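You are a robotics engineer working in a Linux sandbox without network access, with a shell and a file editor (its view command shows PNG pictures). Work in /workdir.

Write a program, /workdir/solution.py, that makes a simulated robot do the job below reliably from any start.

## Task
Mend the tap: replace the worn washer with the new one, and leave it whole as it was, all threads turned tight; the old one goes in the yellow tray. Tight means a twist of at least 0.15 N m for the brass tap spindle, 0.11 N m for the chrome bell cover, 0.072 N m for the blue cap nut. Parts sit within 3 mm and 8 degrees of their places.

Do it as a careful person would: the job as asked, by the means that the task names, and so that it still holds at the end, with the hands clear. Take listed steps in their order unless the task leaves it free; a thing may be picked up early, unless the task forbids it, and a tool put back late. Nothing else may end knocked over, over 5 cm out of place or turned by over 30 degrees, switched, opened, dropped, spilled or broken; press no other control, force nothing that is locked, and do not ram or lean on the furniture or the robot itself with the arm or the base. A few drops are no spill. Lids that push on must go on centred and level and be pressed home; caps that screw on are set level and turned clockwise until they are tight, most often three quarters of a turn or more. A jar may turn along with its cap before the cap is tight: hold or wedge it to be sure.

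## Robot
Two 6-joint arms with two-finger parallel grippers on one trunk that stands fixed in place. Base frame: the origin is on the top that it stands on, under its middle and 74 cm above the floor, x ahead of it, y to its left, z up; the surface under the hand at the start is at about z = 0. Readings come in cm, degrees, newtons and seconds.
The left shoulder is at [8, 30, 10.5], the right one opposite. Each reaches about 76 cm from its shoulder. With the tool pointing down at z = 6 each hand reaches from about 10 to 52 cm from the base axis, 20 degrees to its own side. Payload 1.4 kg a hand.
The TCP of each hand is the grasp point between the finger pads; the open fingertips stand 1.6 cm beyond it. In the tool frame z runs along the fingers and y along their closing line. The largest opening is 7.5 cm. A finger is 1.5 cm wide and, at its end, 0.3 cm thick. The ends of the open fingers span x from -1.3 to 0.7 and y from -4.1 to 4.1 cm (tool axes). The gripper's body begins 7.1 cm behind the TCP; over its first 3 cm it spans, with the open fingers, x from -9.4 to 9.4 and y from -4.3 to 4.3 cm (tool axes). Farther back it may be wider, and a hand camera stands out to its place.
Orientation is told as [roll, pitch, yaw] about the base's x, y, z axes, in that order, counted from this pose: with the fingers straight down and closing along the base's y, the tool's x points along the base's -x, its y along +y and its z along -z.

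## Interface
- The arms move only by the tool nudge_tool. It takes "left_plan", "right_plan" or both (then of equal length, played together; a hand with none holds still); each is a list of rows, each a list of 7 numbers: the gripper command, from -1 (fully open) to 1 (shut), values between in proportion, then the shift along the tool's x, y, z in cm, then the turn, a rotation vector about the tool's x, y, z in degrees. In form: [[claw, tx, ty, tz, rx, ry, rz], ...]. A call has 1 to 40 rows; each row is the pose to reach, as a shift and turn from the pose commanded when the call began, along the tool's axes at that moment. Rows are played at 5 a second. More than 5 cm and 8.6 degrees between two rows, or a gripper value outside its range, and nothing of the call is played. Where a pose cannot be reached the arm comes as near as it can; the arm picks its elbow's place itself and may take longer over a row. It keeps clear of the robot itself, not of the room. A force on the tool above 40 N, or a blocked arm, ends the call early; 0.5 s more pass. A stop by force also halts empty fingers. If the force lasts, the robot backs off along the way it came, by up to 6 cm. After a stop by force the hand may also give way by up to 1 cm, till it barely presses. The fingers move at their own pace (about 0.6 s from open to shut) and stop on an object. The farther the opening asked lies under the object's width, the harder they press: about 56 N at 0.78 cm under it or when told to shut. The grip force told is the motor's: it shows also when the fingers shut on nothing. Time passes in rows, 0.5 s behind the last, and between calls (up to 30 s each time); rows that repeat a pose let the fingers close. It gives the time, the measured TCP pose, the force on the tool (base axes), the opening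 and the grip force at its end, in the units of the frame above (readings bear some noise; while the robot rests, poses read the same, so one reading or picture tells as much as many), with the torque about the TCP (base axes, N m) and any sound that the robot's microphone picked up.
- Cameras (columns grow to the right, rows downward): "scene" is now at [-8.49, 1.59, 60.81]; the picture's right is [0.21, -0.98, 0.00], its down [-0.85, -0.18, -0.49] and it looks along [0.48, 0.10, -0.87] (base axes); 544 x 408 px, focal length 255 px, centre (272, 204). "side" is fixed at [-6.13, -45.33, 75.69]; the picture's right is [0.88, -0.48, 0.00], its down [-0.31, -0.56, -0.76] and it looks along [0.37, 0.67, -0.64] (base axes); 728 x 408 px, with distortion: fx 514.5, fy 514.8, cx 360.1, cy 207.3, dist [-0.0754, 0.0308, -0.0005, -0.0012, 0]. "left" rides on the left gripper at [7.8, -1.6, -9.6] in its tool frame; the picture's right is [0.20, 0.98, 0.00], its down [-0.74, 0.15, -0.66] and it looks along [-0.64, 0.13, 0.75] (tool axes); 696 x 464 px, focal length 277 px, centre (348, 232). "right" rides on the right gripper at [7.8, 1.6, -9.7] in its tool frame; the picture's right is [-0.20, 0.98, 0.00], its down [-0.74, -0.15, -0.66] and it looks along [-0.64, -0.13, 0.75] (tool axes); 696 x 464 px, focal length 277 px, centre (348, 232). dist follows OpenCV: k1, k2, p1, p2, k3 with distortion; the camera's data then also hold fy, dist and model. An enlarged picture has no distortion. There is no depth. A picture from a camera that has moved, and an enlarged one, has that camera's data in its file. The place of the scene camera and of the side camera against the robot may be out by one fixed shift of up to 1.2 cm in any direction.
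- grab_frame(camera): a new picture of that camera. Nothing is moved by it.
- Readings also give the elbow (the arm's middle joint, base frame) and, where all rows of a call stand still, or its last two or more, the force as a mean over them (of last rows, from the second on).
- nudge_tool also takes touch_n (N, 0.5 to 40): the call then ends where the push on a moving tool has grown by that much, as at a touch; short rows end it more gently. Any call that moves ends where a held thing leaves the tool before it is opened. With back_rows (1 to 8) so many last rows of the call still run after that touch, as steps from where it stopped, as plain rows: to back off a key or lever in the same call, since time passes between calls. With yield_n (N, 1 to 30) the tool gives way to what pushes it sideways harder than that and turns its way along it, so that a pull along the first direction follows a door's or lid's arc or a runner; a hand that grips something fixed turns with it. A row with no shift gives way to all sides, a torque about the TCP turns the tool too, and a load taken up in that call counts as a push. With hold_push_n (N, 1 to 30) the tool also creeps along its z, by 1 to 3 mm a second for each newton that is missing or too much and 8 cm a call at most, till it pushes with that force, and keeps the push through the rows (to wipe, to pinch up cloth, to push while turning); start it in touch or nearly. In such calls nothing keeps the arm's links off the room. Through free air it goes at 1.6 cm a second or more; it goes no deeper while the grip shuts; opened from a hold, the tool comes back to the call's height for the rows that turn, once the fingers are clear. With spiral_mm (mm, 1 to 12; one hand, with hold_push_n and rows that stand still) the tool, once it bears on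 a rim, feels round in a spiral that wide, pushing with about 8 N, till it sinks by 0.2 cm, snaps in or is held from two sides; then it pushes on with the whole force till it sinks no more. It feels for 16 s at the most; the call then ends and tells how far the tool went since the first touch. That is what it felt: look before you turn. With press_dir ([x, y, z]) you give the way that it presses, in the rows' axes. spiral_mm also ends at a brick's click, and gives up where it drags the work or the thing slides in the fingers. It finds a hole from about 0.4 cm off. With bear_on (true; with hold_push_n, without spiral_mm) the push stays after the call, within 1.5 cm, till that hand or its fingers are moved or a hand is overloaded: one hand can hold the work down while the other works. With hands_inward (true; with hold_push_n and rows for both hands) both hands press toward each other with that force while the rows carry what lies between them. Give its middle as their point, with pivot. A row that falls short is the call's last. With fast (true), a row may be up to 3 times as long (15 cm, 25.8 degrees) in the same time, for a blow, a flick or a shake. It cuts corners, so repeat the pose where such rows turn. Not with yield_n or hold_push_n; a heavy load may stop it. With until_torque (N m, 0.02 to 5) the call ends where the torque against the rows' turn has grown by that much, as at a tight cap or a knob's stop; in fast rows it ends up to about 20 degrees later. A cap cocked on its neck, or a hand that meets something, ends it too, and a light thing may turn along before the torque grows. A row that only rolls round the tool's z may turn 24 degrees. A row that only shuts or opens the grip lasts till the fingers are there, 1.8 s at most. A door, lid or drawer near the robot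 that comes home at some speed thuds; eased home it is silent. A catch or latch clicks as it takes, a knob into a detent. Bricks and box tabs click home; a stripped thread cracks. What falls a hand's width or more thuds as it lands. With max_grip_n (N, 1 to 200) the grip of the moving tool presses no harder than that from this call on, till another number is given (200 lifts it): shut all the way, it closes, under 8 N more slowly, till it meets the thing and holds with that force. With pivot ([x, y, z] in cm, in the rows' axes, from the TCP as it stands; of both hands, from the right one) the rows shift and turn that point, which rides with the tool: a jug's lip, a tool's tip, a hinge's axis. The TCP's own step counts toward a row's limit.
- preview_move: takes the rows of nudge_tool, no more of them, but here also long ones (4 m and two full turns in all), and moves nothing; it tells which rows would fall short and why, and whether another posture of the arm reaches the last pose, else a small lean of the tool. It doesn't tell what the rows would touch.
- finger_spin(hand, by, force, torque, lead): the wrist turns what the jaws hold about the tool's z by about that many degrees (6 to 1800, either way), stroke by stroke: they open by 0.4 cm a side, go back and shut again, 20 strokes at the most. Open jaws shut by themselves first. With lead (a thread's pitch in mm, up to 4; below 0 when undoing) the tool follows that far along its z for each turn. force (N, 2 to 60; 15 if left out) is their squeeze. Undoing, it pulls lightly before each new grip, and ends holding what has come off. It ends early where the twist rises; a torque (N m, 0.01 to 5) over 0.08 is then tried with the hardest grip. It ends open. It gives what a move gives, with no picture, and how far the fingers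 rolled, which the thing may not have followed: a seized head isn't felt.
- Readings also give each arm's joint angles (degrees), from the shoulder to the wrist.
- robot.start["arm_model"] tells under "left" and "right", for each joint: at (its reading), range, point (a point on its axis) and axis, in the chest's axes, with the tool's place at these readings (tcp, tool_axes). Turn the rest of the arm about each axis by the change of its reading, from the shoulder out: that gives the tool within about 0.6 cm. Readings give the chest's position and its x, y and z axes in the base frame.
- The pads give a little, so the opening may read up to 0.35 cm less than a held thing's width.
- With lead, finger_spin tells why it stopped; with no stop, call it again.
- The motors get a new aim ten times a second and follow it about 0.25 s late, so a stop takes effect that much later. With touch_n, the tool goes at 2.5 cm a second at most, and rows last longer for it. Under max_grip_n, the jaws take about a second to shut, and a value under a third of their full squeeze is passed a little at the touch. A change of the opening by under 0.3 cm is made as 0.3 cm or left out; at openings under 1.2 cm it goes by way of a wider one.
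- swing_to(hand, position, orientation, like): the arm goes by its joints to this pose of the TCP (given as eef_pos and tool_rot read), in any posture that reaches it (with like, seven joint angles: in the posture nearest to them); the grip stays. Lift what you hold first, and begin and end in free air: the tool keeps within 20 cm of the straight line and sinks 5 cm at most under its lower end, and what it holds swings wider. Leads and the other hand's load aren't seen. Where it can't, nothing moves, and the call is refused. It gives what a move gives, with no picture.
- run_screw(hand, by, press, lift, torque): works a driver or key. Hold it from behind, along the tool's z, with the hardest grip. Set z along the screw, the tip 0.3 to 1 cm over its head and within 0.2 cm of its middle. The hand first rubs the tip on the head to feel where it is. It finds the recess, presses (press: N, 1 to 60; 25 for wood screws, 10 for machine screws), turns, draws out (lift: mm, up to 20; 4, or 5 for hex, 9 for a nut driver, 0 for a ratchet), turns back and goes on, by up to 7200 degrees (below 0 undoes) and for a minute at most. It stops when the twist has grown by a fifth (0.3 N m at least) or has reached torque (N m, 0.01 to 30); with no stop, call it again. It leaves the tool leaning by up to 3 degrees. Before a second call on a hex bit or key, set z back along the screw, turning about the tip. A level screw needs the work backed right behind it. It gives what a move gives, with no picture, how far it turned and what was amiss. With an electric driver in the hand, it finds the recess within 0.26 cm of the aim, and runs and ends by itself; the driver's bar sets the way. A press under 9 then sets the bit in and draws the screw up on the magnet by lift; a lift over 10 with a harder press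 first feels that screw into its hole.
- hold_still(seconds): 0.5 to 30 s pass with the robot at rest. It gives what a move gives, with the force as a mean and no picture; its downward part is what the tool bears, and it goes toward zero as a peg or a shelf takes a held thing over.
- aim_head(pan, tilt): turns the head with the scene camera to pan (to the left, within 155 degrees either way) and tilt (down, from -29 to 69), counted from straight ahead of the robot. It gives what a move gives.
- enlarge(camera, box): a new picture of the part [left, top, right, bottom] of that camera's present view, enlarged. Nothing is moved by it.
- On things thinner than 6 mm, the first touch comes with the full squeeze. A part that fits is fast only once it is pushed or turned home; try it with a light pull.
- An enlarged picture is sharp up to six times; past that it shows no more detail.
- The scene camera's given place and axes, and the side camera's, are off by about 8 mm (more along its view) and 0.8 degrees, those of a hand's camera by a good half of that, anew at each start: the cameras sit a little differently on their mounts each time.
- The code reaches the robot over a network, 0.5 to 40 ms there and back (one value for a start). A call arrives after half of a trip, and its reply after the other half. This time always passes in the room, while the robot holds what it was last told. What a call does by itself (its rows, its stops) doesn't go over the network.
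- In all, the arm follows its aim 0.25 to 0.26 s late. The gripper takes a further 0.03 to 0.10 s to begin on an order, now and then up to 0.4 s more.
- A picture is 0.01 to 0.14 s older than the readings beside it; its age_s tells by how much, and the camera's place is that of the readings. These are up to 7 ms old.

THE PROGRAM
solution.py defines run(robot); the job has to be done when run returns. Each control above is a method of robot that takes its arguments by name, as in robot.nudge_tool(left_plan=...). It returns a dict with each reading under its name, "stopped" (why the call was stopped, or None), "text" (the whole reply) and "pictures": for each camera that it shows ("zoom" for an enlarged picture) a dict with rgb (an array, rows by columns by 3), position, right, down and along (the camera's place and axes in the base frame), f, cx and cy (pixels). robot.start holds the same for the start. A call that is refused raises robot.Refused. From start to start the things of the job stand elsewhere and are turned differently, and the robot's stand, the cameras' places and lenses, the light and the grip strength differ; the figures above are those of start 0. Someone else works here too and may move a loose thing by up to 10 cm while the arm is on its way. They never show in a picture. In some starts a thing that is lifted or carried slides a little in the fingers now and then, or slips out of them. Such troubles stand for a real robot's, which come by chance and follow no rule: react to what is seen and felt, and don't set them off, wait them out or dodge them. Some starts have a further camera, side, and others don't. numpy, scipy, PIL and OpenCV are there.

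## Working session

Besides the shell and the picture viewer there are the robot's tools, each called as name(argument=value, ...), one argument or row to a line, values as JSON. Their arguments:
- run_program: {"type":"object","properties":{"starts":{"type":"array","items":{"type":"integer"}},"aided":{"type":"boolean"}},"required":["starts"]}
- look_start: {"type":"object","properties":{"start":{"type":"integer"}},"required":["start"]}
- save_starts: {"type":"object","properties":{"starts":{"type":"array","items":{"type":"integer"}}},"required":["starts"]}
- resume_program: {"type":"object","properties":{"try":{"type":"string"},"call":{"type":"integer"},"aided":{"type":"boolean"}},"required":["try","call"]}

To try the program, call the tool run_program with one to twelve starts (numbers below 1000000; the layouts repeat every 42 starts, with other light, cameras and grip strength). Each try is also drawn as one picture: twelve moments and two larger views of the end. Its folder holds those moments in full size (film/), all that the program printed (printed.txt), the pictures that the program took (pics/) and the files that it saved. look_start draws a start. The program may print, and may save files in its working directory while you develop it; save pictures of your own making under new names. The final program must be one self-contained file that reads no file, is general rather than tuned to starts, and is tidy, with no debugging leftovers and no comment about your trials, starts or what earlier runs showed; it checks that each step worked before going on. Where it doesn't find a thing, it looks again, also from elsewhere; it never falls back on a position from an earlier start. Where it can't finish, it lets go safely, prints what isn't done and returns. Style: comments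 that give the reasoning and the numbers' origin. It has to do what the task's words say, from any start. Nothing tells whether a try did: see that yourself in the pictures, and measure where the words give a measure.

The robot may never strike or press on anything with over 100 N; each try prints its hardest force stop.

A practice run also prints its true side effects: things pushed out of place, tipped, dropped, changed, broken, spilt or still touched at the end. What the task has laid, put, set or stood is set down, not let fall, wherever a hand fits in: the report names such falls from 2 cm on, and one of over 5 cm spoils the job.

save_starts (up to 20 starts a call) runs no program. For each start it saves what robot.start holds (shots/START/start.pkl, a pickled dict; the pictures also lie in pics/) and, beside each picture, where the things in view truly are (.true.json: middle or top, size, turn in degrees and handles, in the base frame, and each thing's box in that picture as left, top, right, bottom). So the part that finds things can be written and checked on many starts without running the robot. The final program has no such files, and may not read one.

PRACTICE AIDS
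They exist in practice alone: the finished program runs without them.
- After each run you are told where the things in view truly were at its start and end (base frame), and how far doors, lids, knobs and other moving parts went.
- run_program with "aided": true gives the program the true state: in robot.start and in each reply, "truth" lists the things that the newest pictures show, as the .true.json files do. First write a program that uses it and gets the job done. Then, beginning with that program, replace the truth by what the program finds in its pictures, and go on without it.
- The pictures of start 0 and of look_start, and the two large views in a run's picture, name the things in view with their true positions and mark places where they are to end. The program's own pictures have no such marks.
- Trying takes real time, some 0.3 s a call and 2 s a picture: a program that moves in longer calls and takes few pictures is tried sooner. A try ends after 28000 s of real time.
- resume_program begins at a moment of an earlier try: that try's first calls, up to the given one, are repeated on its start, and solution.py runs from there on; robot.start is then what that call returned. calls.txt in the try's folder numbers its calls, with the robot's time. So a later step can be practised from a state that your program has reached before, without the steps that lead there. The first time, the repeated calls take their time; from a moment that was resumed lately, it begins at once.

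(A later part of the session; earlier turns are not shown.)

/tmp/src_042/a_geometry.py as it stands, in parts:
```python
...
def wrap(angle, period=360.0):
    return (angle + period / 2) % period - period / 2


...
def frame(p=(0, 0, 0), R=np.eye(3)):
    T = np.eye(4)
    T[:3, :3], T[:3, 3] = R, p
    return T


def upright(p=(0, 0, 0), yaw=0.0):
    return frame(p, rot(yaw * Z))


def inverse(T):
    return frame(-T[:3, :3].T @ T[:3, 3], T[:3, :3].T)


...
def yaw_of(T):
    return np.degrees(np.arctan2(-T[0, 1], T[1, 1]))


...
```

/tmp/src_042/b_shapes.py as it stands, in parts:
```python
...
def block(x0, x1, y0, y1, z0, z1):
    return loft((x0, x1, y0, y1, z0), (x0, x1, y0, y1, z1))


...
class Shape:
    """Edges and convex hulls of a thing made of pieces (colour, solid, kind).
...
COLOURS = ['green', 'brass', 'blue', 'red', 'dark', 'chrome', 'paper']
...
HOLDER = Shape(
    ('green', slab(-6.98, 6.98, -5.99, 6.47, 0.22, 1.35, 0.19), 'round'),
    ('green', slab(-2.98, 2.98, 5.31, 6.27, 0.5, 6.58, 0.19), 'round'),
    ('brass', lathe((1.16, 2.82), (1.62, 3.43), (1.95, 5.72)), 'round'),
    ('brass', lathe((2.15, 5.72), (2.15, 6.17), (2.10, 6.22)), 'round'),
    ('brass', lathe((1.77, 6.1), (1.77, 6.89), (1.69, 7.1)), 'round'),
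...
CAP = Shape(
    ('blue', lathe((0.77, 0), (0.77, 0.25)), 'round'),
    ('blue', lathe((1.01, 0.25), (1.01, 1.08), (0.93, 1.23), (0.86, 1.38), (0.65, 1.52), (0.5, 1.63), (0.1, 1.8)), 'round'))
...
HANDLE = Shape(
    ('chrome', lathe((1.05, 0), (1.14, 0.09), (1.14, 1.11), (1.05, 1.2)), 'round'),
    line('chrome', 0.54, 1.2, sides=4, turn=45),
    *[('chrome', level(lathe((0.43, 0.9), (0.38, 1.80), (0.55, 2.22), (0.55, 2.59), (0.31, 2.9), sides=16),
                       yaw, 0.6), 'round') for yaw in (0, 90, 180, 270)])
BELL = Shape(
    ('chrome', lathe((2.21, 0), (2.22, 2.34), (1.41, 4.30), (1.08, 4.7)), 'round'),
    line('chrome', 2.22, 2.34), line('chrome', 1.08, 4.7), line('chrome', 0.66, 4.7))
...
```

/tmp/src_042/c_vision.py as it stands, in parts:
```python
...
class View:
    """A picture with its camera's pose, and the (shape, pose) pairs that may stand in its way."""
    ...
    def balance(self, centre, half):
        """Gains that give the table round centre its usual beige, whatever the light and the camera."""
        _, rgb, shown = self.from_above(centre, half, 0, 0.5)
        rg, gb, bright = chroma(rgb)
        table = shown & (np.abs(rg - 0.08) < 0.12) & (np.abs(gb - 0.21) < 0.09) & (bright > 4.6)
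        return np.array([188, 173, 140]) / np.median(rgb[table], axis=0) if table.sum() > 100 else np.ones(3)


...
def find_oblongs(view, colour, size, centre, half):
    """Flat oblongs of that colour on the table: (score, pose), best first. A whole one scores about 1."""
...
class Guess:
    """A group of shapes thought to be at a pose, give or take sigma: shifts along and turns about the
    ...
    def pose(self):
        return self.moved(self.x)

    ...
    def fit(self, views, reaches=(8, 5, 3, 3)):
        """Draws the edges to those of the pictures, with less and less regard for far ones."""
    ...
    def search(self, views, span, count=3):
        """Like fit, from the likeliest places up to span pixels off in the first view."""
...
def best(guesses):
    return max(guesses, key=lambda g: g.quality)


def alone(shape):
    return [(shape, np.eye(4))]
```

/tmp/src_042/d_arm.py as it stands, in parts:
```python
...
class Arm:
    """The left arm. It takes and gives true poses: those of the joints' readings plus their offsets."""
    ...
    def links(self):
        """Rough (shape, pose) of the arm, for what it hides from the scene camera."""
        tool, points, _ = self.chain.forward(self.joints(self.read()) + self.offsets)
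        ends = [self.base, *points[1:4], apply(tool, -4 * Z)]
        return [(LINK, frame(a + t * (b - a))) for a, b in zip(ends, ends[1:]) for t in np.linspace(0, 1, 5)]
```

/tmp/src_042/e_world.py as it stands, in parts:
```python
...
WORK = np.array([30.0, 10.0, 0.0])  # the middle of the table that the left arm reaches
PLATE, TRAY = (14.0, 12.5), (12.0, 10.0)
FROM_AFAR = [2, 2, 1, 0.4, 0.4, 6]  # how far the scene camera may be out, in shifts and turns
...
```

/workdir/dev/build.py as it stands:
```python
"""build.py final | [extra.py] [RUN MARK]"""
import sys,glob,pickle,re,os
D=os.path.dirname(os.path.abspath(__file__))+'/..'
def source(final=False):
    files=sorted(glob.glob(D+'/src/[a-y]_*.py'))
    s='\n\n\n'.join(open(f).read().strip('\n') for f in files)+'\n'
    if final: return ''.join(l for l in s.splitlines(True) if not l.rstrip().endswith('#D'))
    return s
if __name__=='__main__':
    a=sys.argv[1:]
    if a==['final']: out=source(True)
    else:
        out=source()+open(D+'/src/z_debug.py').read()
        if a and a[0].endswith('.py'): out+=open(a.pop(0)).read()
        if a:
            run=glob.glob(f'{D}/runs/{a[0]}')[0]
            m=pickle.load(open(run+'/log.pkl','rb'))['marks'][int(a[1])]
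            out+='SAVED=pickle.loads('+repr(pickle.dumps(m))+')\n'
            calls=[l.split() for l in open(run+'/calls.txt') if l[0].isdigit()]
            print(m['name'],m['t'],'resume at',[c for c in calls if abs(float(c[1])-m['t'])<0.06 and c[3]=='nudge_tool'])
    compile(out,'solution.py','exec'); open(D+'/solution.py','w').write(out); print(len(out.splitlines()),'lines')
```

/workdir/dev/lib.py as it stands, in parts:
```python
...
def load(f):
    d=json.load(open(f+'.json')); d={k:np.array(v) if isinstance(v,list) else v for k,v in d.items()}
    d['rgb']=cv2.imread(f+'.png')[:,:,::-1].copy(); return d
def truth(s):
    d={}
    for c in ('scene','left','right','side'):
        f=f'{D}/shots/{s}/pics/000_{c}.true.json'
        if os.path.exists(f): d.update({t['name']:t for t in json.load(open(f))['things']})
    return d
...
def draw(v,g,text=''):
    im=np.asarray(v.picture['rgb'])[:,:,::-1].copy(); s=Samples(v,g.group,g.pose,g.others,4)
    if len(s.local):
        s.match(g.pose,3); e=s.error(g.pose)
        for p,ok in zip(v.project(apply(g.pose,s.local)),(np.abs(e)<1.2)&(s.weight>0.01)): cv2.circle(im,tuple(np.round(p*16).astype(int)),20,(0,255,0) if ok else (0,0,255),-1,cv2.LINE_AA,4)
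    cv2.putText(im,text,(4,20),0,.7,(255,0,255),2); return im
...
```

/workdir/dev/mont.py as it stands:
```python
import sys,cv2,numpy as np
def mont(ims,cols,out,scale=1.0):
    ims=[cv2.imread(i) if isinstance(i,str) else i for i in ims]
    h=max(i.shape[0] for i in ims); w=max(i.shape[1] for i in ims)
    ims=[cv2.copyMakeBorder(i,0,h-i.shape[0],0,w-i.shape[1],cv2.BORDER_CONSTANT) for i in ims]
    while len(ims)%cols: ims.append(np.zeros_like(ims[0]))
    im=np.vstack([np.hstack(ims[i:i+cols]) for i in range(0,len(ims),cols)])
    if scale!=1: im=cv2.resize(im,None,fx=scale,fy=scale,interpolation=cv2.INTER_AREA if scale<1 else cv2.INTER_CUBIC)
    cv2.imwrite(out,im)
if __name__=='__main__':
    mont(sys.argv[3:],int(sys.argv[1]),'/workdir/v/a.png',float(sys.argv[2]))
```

View /workdir/v/a.png

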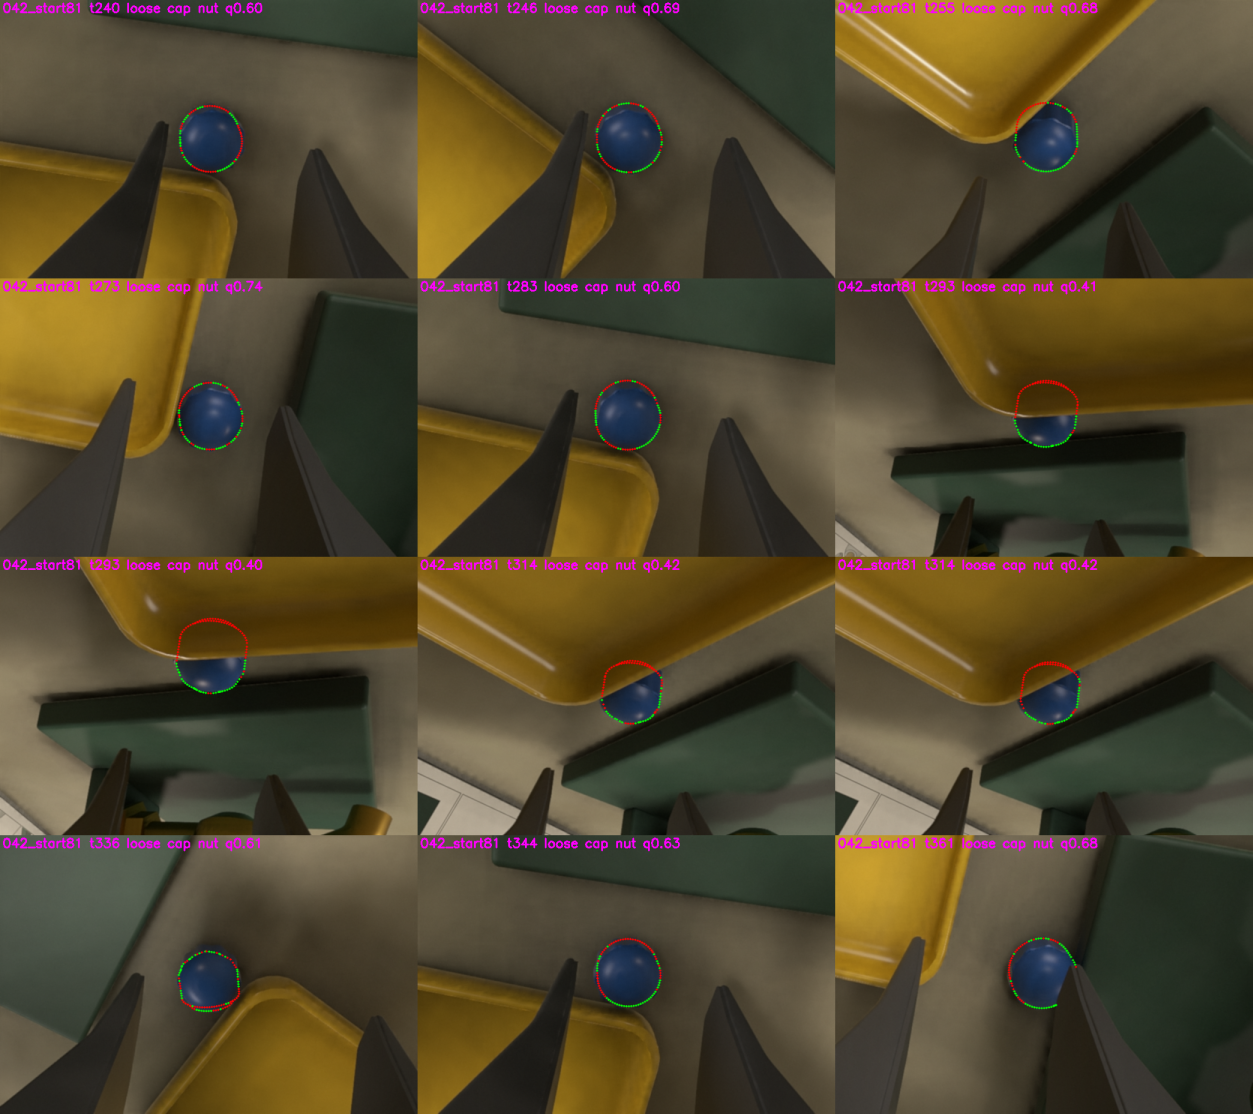

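```bash
cd /workdir && cat dev/lib.py | head -50; python3 - <<'E'
import pickle,json,glob
s=pickle.load(open('shots/0/start.pkl','rb'))
print(s['arm_model']['left']['range'])
t=json.load(open(glob.glob('shots/0/pics/*scene.true.json')[0]))
for x in (t if isinstance(t,list) else t['things']): print({k:v for k,v in x.items() if k!='box'})
E
```

```text
"""offline access to the program's code and to logged fits"""
import sys,os,glob,pickle,json,time
sys.path.insert(0,os.path.dirname(os.path.abspath(__file__)))
from build import source,D
from mont import mont
exec(compile(source(),'<solution>','exec'))
np.set_printoptions(precision=2, suppress=True, linewidth=200)
SHAPES = dict(CAP_RIMS=CAP_RIMS, HOLDER=HOLDER, CAP=CAP, HANDLE=HANDLE, BELL=BELL, SPINDLE=SPINDLE, SQUARE=SQUARE, NEW=NEW, WORN=WORN, F0=FINGERS[0], F1=FINGERS[1], PALM=PALM, ROOTS=ROOTS, LINK=LINK, LEAFLET=LEAFLET)
def note(*a): pass
def trace(*a): pass
def log(*a): pass
def log_map(*a): pass
def log_view(*a): pass
def load(f):
    d=json.load(open(f+'.json')); d={k:np.array(v) if isinstance(v,list) else v for k,v in d.items()}
    d['rgb']=cv2.imread(f+'.png')[:,:,::-1].copy(); return d
def truth(s):
    d={}
    for c in ('scene','left','right','side'):
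        f=f'{D}/shots/{s}/pics/000_{c}.true.json'
        if os.path.exists(f): d.update({t['name']:t for t in json.load(open(f))['things']})
    return d
def pics(run): return sorted((f[:-4] for f in glob.glob(run+'/pics/*.png') if not os.path.basename(f).startswith('000')),key=lambda f:int(os.path.basename(f).split('_')[0]))
def records(pattern):
    out=[]
    for run in sorted(glob.glob(f'{D}/runs/{pattern}')):
        if not os.path.exists(run+'/log.pkl'): continue
        P=pics(run)
        for r in pickle.load(open(run+'/log.pkl','rb'))['log']:
            r['run']=os.path.basename(run); r['files']=[P[v['n']] for v in r['views']]; out.append(r)
    return out
def shaped(g,S=None): return [((S or SHAPES)[n],T) for n,T in g]
def views_of(r,S=None): return [View(load(f),v['gains'],v['pose'],shaped(v['screens'],S)) for f,v in zip(r['files'],r['views'])]
def guess_of(r,S=None):
    g=Guess(shaped(r['group'],S),r['first'],r['about'],r['sigma'],shaped(r['others'],S)); g.x=r['x'].copy(); g.quality=r['q']; return g
def draw(v,g,text=''):
    im=np.asarray(v.picture['rgb'])[:,:,::-1].copy(); s=Samples(v,g.group,g.pose,g.others,4)
    if len(s.local):
        s.match(g.pose,3); e=s.error(g.pose)
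        for p,ok in zip(v.project(apply(g.pose,s.local)),(np.abs(e)<1.2)&(s.weight>0.01)): cv2.circle(im,tuple(np.round(p*16).astype(int)),20,(0,255,0) if ok else (0,0,255),-1,cv2.LINE_AA,4)
    cv2.putText(im,text,(4,20),0,.7,(255,0,255),2); return im
def overlay(r,k=-1): return draw(views_of(r)[k],guess_of(r),f"{r['run']} t{r['t']:.0f} {r['tag']} {r['part'][:7]} q{r['q']:.2f}")
if __name__=='__main__':
    # lib.py COLS SCALE run:tag[:part[:t0[:t1[:view]]]]
    ims=[]
    for a in sys.argv[3:]:
        run,tag,part,t0,t1,k=(a.split(':')+['']*4)[:6]
        lo=float(t0 or 0); hi=float(t1) if t1 else (lo+0.5 if t0 else 1e9)
        ims+=[overlay(r,int(k or -1)) for r in records(run) if r['tag'].startswith(tag) and r['part'].startswith(part) and lo-0.5<=r['t']<=hi]
    print(len(ims)); mont(ims[:30],int(sys.argv[1]),D+'/v/a.png',float(sys.argv[2]))
[[-148.0, 173.0], [-88.0, 118.0], [0.0, 0.0], [2.0, 175.0], [-88.0, 88.0], [2.0, 178.0], [-118.0, 118.0]]
{'name': 'tap in its holder', 'centre': [33.4, 23.3, 3.6], 'size': [14.0, 13.3, 7.1], 'yaw': -120.0, 'tilt': 0, 'foot_top_z': [0.0, 7.1]}
{'name': 'new washer', 'centre': [26.0, 40.5, 2.2], 'size': [1.9, 1.9, 3.4], 'yaw': -91.0, 'tilt': 0, 'foot_top_z': [0.5, 3.9]}
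{'name': 'chrome cross handle', 'centre': [33.5, 23.2, 12.7], 'size': [5.8, 5.8, 1.2], 'yaw': -120.0, 'tilt': 0, 'foot_top_z': [12.1, 13.3]}
{'name': 'chrome bell cover', 'centre': [33.5, 23.2, 8.6], 'size': [4.4, 4.4, 4.7], 'yaw': -120.0, 'tilt': 0, 'foot_top_z': [6.2, 10.9]}
{'name': 'blue cap nut', 'centre': [33.5, 23.2, 14.2], 'size': [2.1, 2.1, 1.8], 'yaw': -120.0, 'tilt': 0, 'foot_top_z': [13.3, 15.1]}
{'name': 'canilla scrap', 'top': [30.4, -5.0, 0.4], 'size': [11.4, 9.4], 'yaw': -107.0}
{'name': 'tap leaflet', 'centre': [58.0, 18.8, 13.3], 'size': [42.0, 19.3, 26.5], 'yaw': -91.0, 'tilt': 0, 'foot_top_z': [0.0, 26.5]}
{'name': 'grey parts tray', 'centre': [33.1, 45.4, 0.9], 'size': [22.0, 26.0, 1.7], 'yaw': -91.0, 'tilt': 0, 'foot_top_z': [0.0, 1.7]}
{'name': 'yellow tray', 'centre': [30.4, -5.0, 0.9], 'size': [12.0, 10.0, 1.8], 'yaw': -107.0, 'tilt': 0, 'foot_top_z': [0.0, 1.8]}
```

```bash
cd /workdir && cat > dev/evtray.py <<'E'
from lib import *
import re
def tray_shape(colour,w,d):
    a=np.radians(np.add.outer([180,270,0,90],[0,30,60,90])); r=1.2
    x,y=np.array([[-w/2+r,w/2-r,w/2-r,-w/2+r],[-d/2+r,-d/2+r,d/2-r,d/2-r]])[:,:,None]
    return Shape((colour,np.array([np.c_[(x+s*np.cos(a)).ravel(),(y+s*np.sin(a)).ravel(),np.full(16,z)] for s,z in ((r-0.3,0),(r,1.7))]),'round'))
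for s in range(0,42):
    st=pickle.load(open(f'{D}/shots/{s}/start.pkl','rb')); t=truth(s)
    arm=Arm(type('R',(),{'start':st})); pic=st['pictures']['scene']
    v=View(pic,View(pic).balance(WORK,18),None,arm.links())
    h=t['tap in its holder']; H=upright([*h['centre'][:2],0],h['yaw'])
    c=t['blue cap nut']['centre']; H=upright([c[0],c[1],0],h['yaw'])
    group=alone(HOLDER)+[(CAP,frame(13.3*Z)),(HANDLE,frame(12.1*Z)),(BELL,frame(6.2*Z))]
    g=Guess(group,H,H,FROM_AFAR).search([v],12)
    v.pose=H@inverse(g.pose)@v.pose; v.screens+=[(a,H@b) for a,b in group]
    out=[]
    for name,colour,size in (('grey parts tray','grey',(22,26)),('yellow tray','yellow',TRAY)):
        f=find_oblongs(v,colour,size,WORK,48); x=t[name]
        out.append(f"{[round(float(a),2) for a,_ in f]} {f[0][1][:2,3]-x['centre'][:2]} {wrap(yaw_of(f[0][1])-x['yaw'],180):.0f}" if f else 'none')
    print(s,round(g.quality,2),*out,sep=' | ')
E
cd dev && python3 evtray.py
```

```text
0 | 0.87 | [0.31, 0.24] [0.5 0.6] 1 | [0.98, 0.31] [-0.  -0.6] 2
1 | 0.86 | [0.22, 0.09] [-0.2 -0.3] 3 | [0.98, 0.22] [ 0.4 -0.3] -2
2 | 0.77 | [0.37, 0.21] [-0.1 -0.5] -3 | [0.96, 0.26] [-0.1  0.7] 0
3 | 0.83 | [0.54, 0.18] [ 0.7 -0.8] -3 | [0.99, 0.32] [ 0.3 -0.4] -2
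4 | 0.86 | [0.55, 0.18] [ 0.6 -1.7] -7 | [0.97, 0.25] [-0. -0.] -1
5 | 0.9 | [0.63, 0.07] [-1.5 -0. ] 9 | [0.96, 0.44] [ 1.  -0.8] 3
6 | 0.88 | [0.23, 0.13] [ 1.  -1.3] 4 | [0.98, 0.2] [-0.  -0.3] 0
7 | 0.86 | [0.45, 0.06] [ 0.1 -1.5] -7 | [0.97, 0.26] [-0.5 -0. ] -1
8 | 0.82 | [0.67, 0.09] [-0.7 -0.3] 5 | [0.95, 0.31] [ 0.3 -0.1] 1
9 | 0.88 | [0.56, 0.17] [ 0.9 -0.8] 1 | [0.98, 0.34] [ 0.5 -0.2] 1
10 | 0.86 | [0.55, 0.18] [ 0.6 -2.7] -5 | [0.96, 0.42] [-0.3 -0.4] 2
11 | 0.84 | [0.19, 0.14] [-1.1 -0.4] 3 | [0.96, 0.2] [-0.  -0.2] 0
12 | 0.88 | [0.5, 0.14] [ 0.4 -1.4] -5 | [0.97, 0.31] [ 0.1 -0.2] 2
13 | 0.83 | [0.59, 0.09] [-0.9 -1.4] 3 | [0.96, 0.24] [ 0.2 -0. ] 1
14 | 0.82 | [0.56, 0.09] [-1.  -0.8] 0 | [0.97, 0.34] [0.2 0.1] 1
15 | 0.82 | [0.57, 0.22] [ 0.7 -1. ] -2 | [0.94, 0.3] [ 0.5 -0.7] 0
16 | 0.78 | [0.57, 0.12] [-0.7 -1.3] 4 | [0.99, 0.36] [-0.1 -0.2] 1
17 | 0.89 | [0.27, 0.1] [-0.1 -0.1] 0 | [0.98, 0.28] [ 0.3 -0.4] -3
18 | 0.82 | [0.23, 0.12] [0.3 0.8] -69 | [0.98, 0.23] [-0.4 -0.2] 1
19 | 0.81 | [0.53, 0.07] [ 0.3 -0.9] -4 | [0.98, 0.2] [ 0.3 -0.3] -2
20 | 0.82 | [0.4, 0.05] [-0.  -1.7] -6 | [0.97, 0.31] [ 0.4 -0.2] 1
21 | 0.83 | [0.3, 0.11] [ 0.2 -0.4] 1 | [0.99, 0.2] [ 0.2 -0.5] 0
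22 | 0.81 | [0.51, 0.1] [-0.1 -2.1] -12 | [0.96, 0.24] [-0.1 -0.1] -3
23 | 0.85 | [0.53, 0.1] [-1.  -0.5] 0 | [0.96, 0.29] [ 0.4 -0.3] 3
24 | 0.91 | [0.63, 0.21] [ 0.2 -0.6] 3 | [0.97, 0.25] [ 0.4 -0.2] 0
25 | 0.86 | [0.38, 0.09] [ 0.3 -1.1] -1 | [0.98, 0.28] [-0.  -0.3] 0
26 | 0.81 | [0.62, 0.12] [-1.3 -0.7] 5 | [0.97, 0.2] [ 0.1 -0.2] 2
27 | 0.83 | [0.68, 0.15] [-0.4 -0.4] 2 | [0.98, 0.34] [ 0.2 -0.4] 2
28 | 0.81 | [0.5, 0.11] [-1.2 -1.3] 3 | [0.99, 0.2] [ 0.1 -0.2] -2
29 | 0.89 | [0.4, 0.3] [ 0.2 -0.5] 0 | [0.97, 0.22] [-0. -0.] -1
30 | 0.81 | [0.43, 0.08] [-0.3 -1.3] -6 | [0.98, 0.31] [ 0.1 -0.4] -1
31 | 0.84 | [0.32, 0.2] [0.2 0.1] -1 | [0.98, 0.28] [ 0.4 -0.9] 0
32 | 0.87 | [0.62, 0.18] [-0.  -0.4] 4 | [0.99, 0.35] [ 0.2 -0.6] -1
33 | 0.86 | [0.39, 0.06] [ 0.6 -0.4] -2 | [0.98, 0.26] [ 0.3 -0.5] -2
34 | 0.88 | [0.34, 0.12] [0.5 0.4] 1 | [0.98, 0.3] [-0.  -0.4] -3
35 | 0.79 | [0.53, 0.08] [-0.4 -0.2] -1 | [0.98, 0.35] [-0.  -0.5] 1
36 | 0.78 | [0.28, 0.22] [-0.5  0.2] 5 | [0.99, 0.3] [ 0.1 -0.4] 0
37 | 0.86 | [0.42, 0.13] [-0.1 -1.6] -2 | [0.99, 0.2] [ 0.3 -0.1] 1
38 | 0.86 | [0.53, 0.18] [ 0.1 -0.5] -1 | [0.98, 0.26] [ 0.3 -0.6] 0
39 | 0.85 | [0.5, 0.07] [-0.3 -1. ] -4 | [0.96, 0.3] [-0.1 -0.3] -2
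40 | 0.84 | [0.39, 0.06] [ 0.5 -0.5] 1 | [0.97, 0.28] [ 0.2 -0.3] 1
41 | 0.83 | [0.36, 0.06] [ 0.4 -0.5] -6 | [0.99, 0.28] [-0.2 -0.3] -2
```

```bash
cd /workdir && cat > dev/evtray.py <<'E'
from lib import *
import re
COLOURS.append('grey')
def tray_shape(colour,w,d,z=1.7):
    a=np.radians(np.add.outer([180,270,0,90],[0,30,60,90])); r=1.2
    x,y=np.array([[-w/2+r,w/2-r,w/2-r,-w/2+r],[-d/2+r,-d/2+r,d/2-r,d/2-r]])[:,:,None]
    return Shape((colour,np.array([np.c_[(x+s*np.cos(a)).ravel(),(y+s*np.sin(a)).ravel(),np.full(16,z)] for s,z in ((r-0.3,0),(r,1.7))]),'round'))
def walls(colour,w,d):
    return Shape(*[(colour,block(x0,x1,y0,y1,0,1.75),'round') for x0,x1,y0,y1 in ((-w/2,w/2,-d/2,-d/2+.5),(-w/2,w/2,d/2-.5,d/2),(-w/2,-w/2+.5,-d/2,d/2),(w/2-.5,w/2,-d/2,d/2))])
def box(colour,w,d): return Shape((colour,block(-w/2,w/2,-d/2,d/2,0,1.75),'round'))
S={'grey':box('grey',22,26),'yellow':box('brass',12,10)}
ims=[]
for s in range(0,42):
    st=pickle.load(open(f'{D}/shots/{s}/start.pkl','rb')); t=truth(s)
    arm=Arm(type('R',(),{'start':st})); pic=st['pictures']['scene']
    v=View(pic,View(pic).balance(WORK,18),None,arm.links())
    h=t['tap in its holder']; H=upright([*h['centre'][:2],0],h['yaw'])
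    c=t['blue cap nut']['centre']; H=upright([c[0],c[1],0],h['yaw'])
    group=alone(HOLDER)+[(CAP,frame(13.3*Z)),(HANDLE,frame(12.1*Z)),(BELL,frame(6.2*Z))]
    g=Guess(group,H,H,FROM_AFAR).search([v],12)
    v.pose=H@inverse(g.pose)@v.pose; v.screens+=[(a,H@b) for a,b in group]
    out=[]
    for name,colour,size in (('grey parts tray','grey',(22,26)),('yellow tray','yellow',TRAY)):
        f=find_oblongs(v,colour,size,WORK,48); x=t[name]; T=f[0][1]
        g=best(Guess(alone(S[colour]),T@upright(yaw=k),T,[3,3,.01,.01,.01,10]).fit([v],(12,8,5,3,3)) for k in (0,90))
        out.append(f"{g.quality:.2f} {g.pose[:2,3]-x['centre'][:2]} {wrap(yaw_of(g.pose)-x['yaw'],180):.0f}")
        if colour=='grey' and s<6: ims.append(draw(v,g,str(s)))
    print(s,*out,sep=' | ')
mont(ims,3,D+'/v/a.png',0.9)
E
cd dev && python3 evtray.py
```

```text
0 | 0.74 [-0.19  1.17] 1 | 0.89 [-0.41 -0.49] 1
1 | 1.00 [-0.42  0.32] 0 | 0.83 [ 0.48 -0.28] -1
2 | 0.86 [-0.13  0.02] -0 | 0.47 [-1.12 -0.48] 90
3 | 0.97 [-0.01  0.07] -0 | 0.97 [ 0.28 -0.36] -2
4 | 0.90 [-0.05 -0.13] -0 | 0.83 [-0.29  0.05] -0
5 | 0.95 [-0.42  0.63] 1 | 0.93 [ 0.98 -0.67] 0
6 | 0.86 [0.9 0.1] 0 | 0.86 [ 0.11 -0.26] -1
7 | 0.90 [-0.22  0.18] -1 | 0.59 [-0.85 -0.11] -0
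8 | 0.93 [-0.15  0.06] -0 | 0.96 [ 0.33 -0.33] 1
9 | 0.97 [0.01 0.03] -0 | 0.84 [ 0.35 -0.16] 0
10 | 0.49 [ 0.98 -1.35] -6 | 0.49 [0.01 0.02] 0
11 | 0.88 [-0.18  0.94] 0 | 0.88 [-0.27 -0.18] 2
12 | 0.91 [-0.29 -0.17] -1 | 0.86 [ 0.15 -0.38] 1
13 | 0.84 [-0.18 -0.01] -1 | 0.46 [-0.32  0.15] -0
14 | 0.98 [-0.45  0.12] 0 | 0.67 [0.37 0.19] 1
15 | 0.95 [-0.07 -0.07] -1 | 0.87 [ 0.34 -0.65] 0
16 | 0.95 [-0.21  0.1 ] -0 | 0.88 [ 0.11 -0.03] 0
17 | 0.89 [0.17 0.04] 1 | 0.94 [ 0.04 -0.16] -2
18 | 0.38 [0.51 0.96] -72 | 0.91 [-0.18 -0.17] 1
19 | 0.97 [-0.1   0.11] -0 | 0.91 [ 0.22 -0.41] -2
20 | 0.76 [ 0.93 -0.07] -1 | 0.88 [ 0.15 -0.06] -0
21 | 0.94 [ 0.15 -0.06] 1 | 0.90 [ 0.31 -0.38] -1
22 | 0.78 [ 0.28 -0.46] -3 | 0.42 [-0.64  0.12] -1
23 | 0.91 [-0.51  0.18] 0 | 0.68 [-0.05 -0.23] 2
24 | 0.97 [-0.27  0.06] 0 | 0.90 [ 0.36 -0.18] 1
25 | 0.88 [-0.23  0.13] 1 | 0.93 [-0.25 -0.12] -0
26 | 0.93 [-0.43  0.12] 1 | 0.85 [ 0.49 -0.19] 1
27 | 0.98 [-0.57  0.15] 0 | 0.86 [ 0.29 -0.23] 1
28 | 0.85 [-0.12 -0.03] -0 | 0.79 [-0.02 -0.04] -3
29 | 0.90 [-0.33 -0.02] 0 | 0.87 [ 0.26 -0.05] 0
30 | 0.92 [-0.33  0.07] -0 | 0.91 [ 0.03 -0.15] -1
31 | 0.85 [-0.25  0.87] 4 | 0.91 [ 0.29 -0.89] -0
32 | 0.91 [-0.36  0.01] 1 | 0.87 [ 0.3 -0.4] -1
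33 | 0.80 [0.24 0.23] 0 | 0.88 [ 0.25 -0.36] -1
34 | 0.83 [0.01 0.02] 1 | 0.88 [ 0.15 -0.51] -3
35 | 0.88 [-0.36  0.31] 0 | 0.97 [ 0.17 -0.6 ] 0
36 | 0.87 [-0.55  0.44] 1 | 0.90 [ 0.29 -0.31] 0
37 | 0.86 [0.39 0.3 ] 0 | 0.90 [ 0.18 -0.04] 0
38 | 1.00 [-0.37  0.22] 0 | 0.88 [ 0.32 -0.4 ] -1
39 | 0.81 [0.42 0.12] -1 | 0.86 [-0.05 -0.28] -0
40 | 0.69 [ 0.38 -0.45] 2 | 0.87 [-0.08 -0.18] -1
41 | 0.70 [-0.3  0.8] -2 | 0.81 [-0.44 -0.07] -1
```

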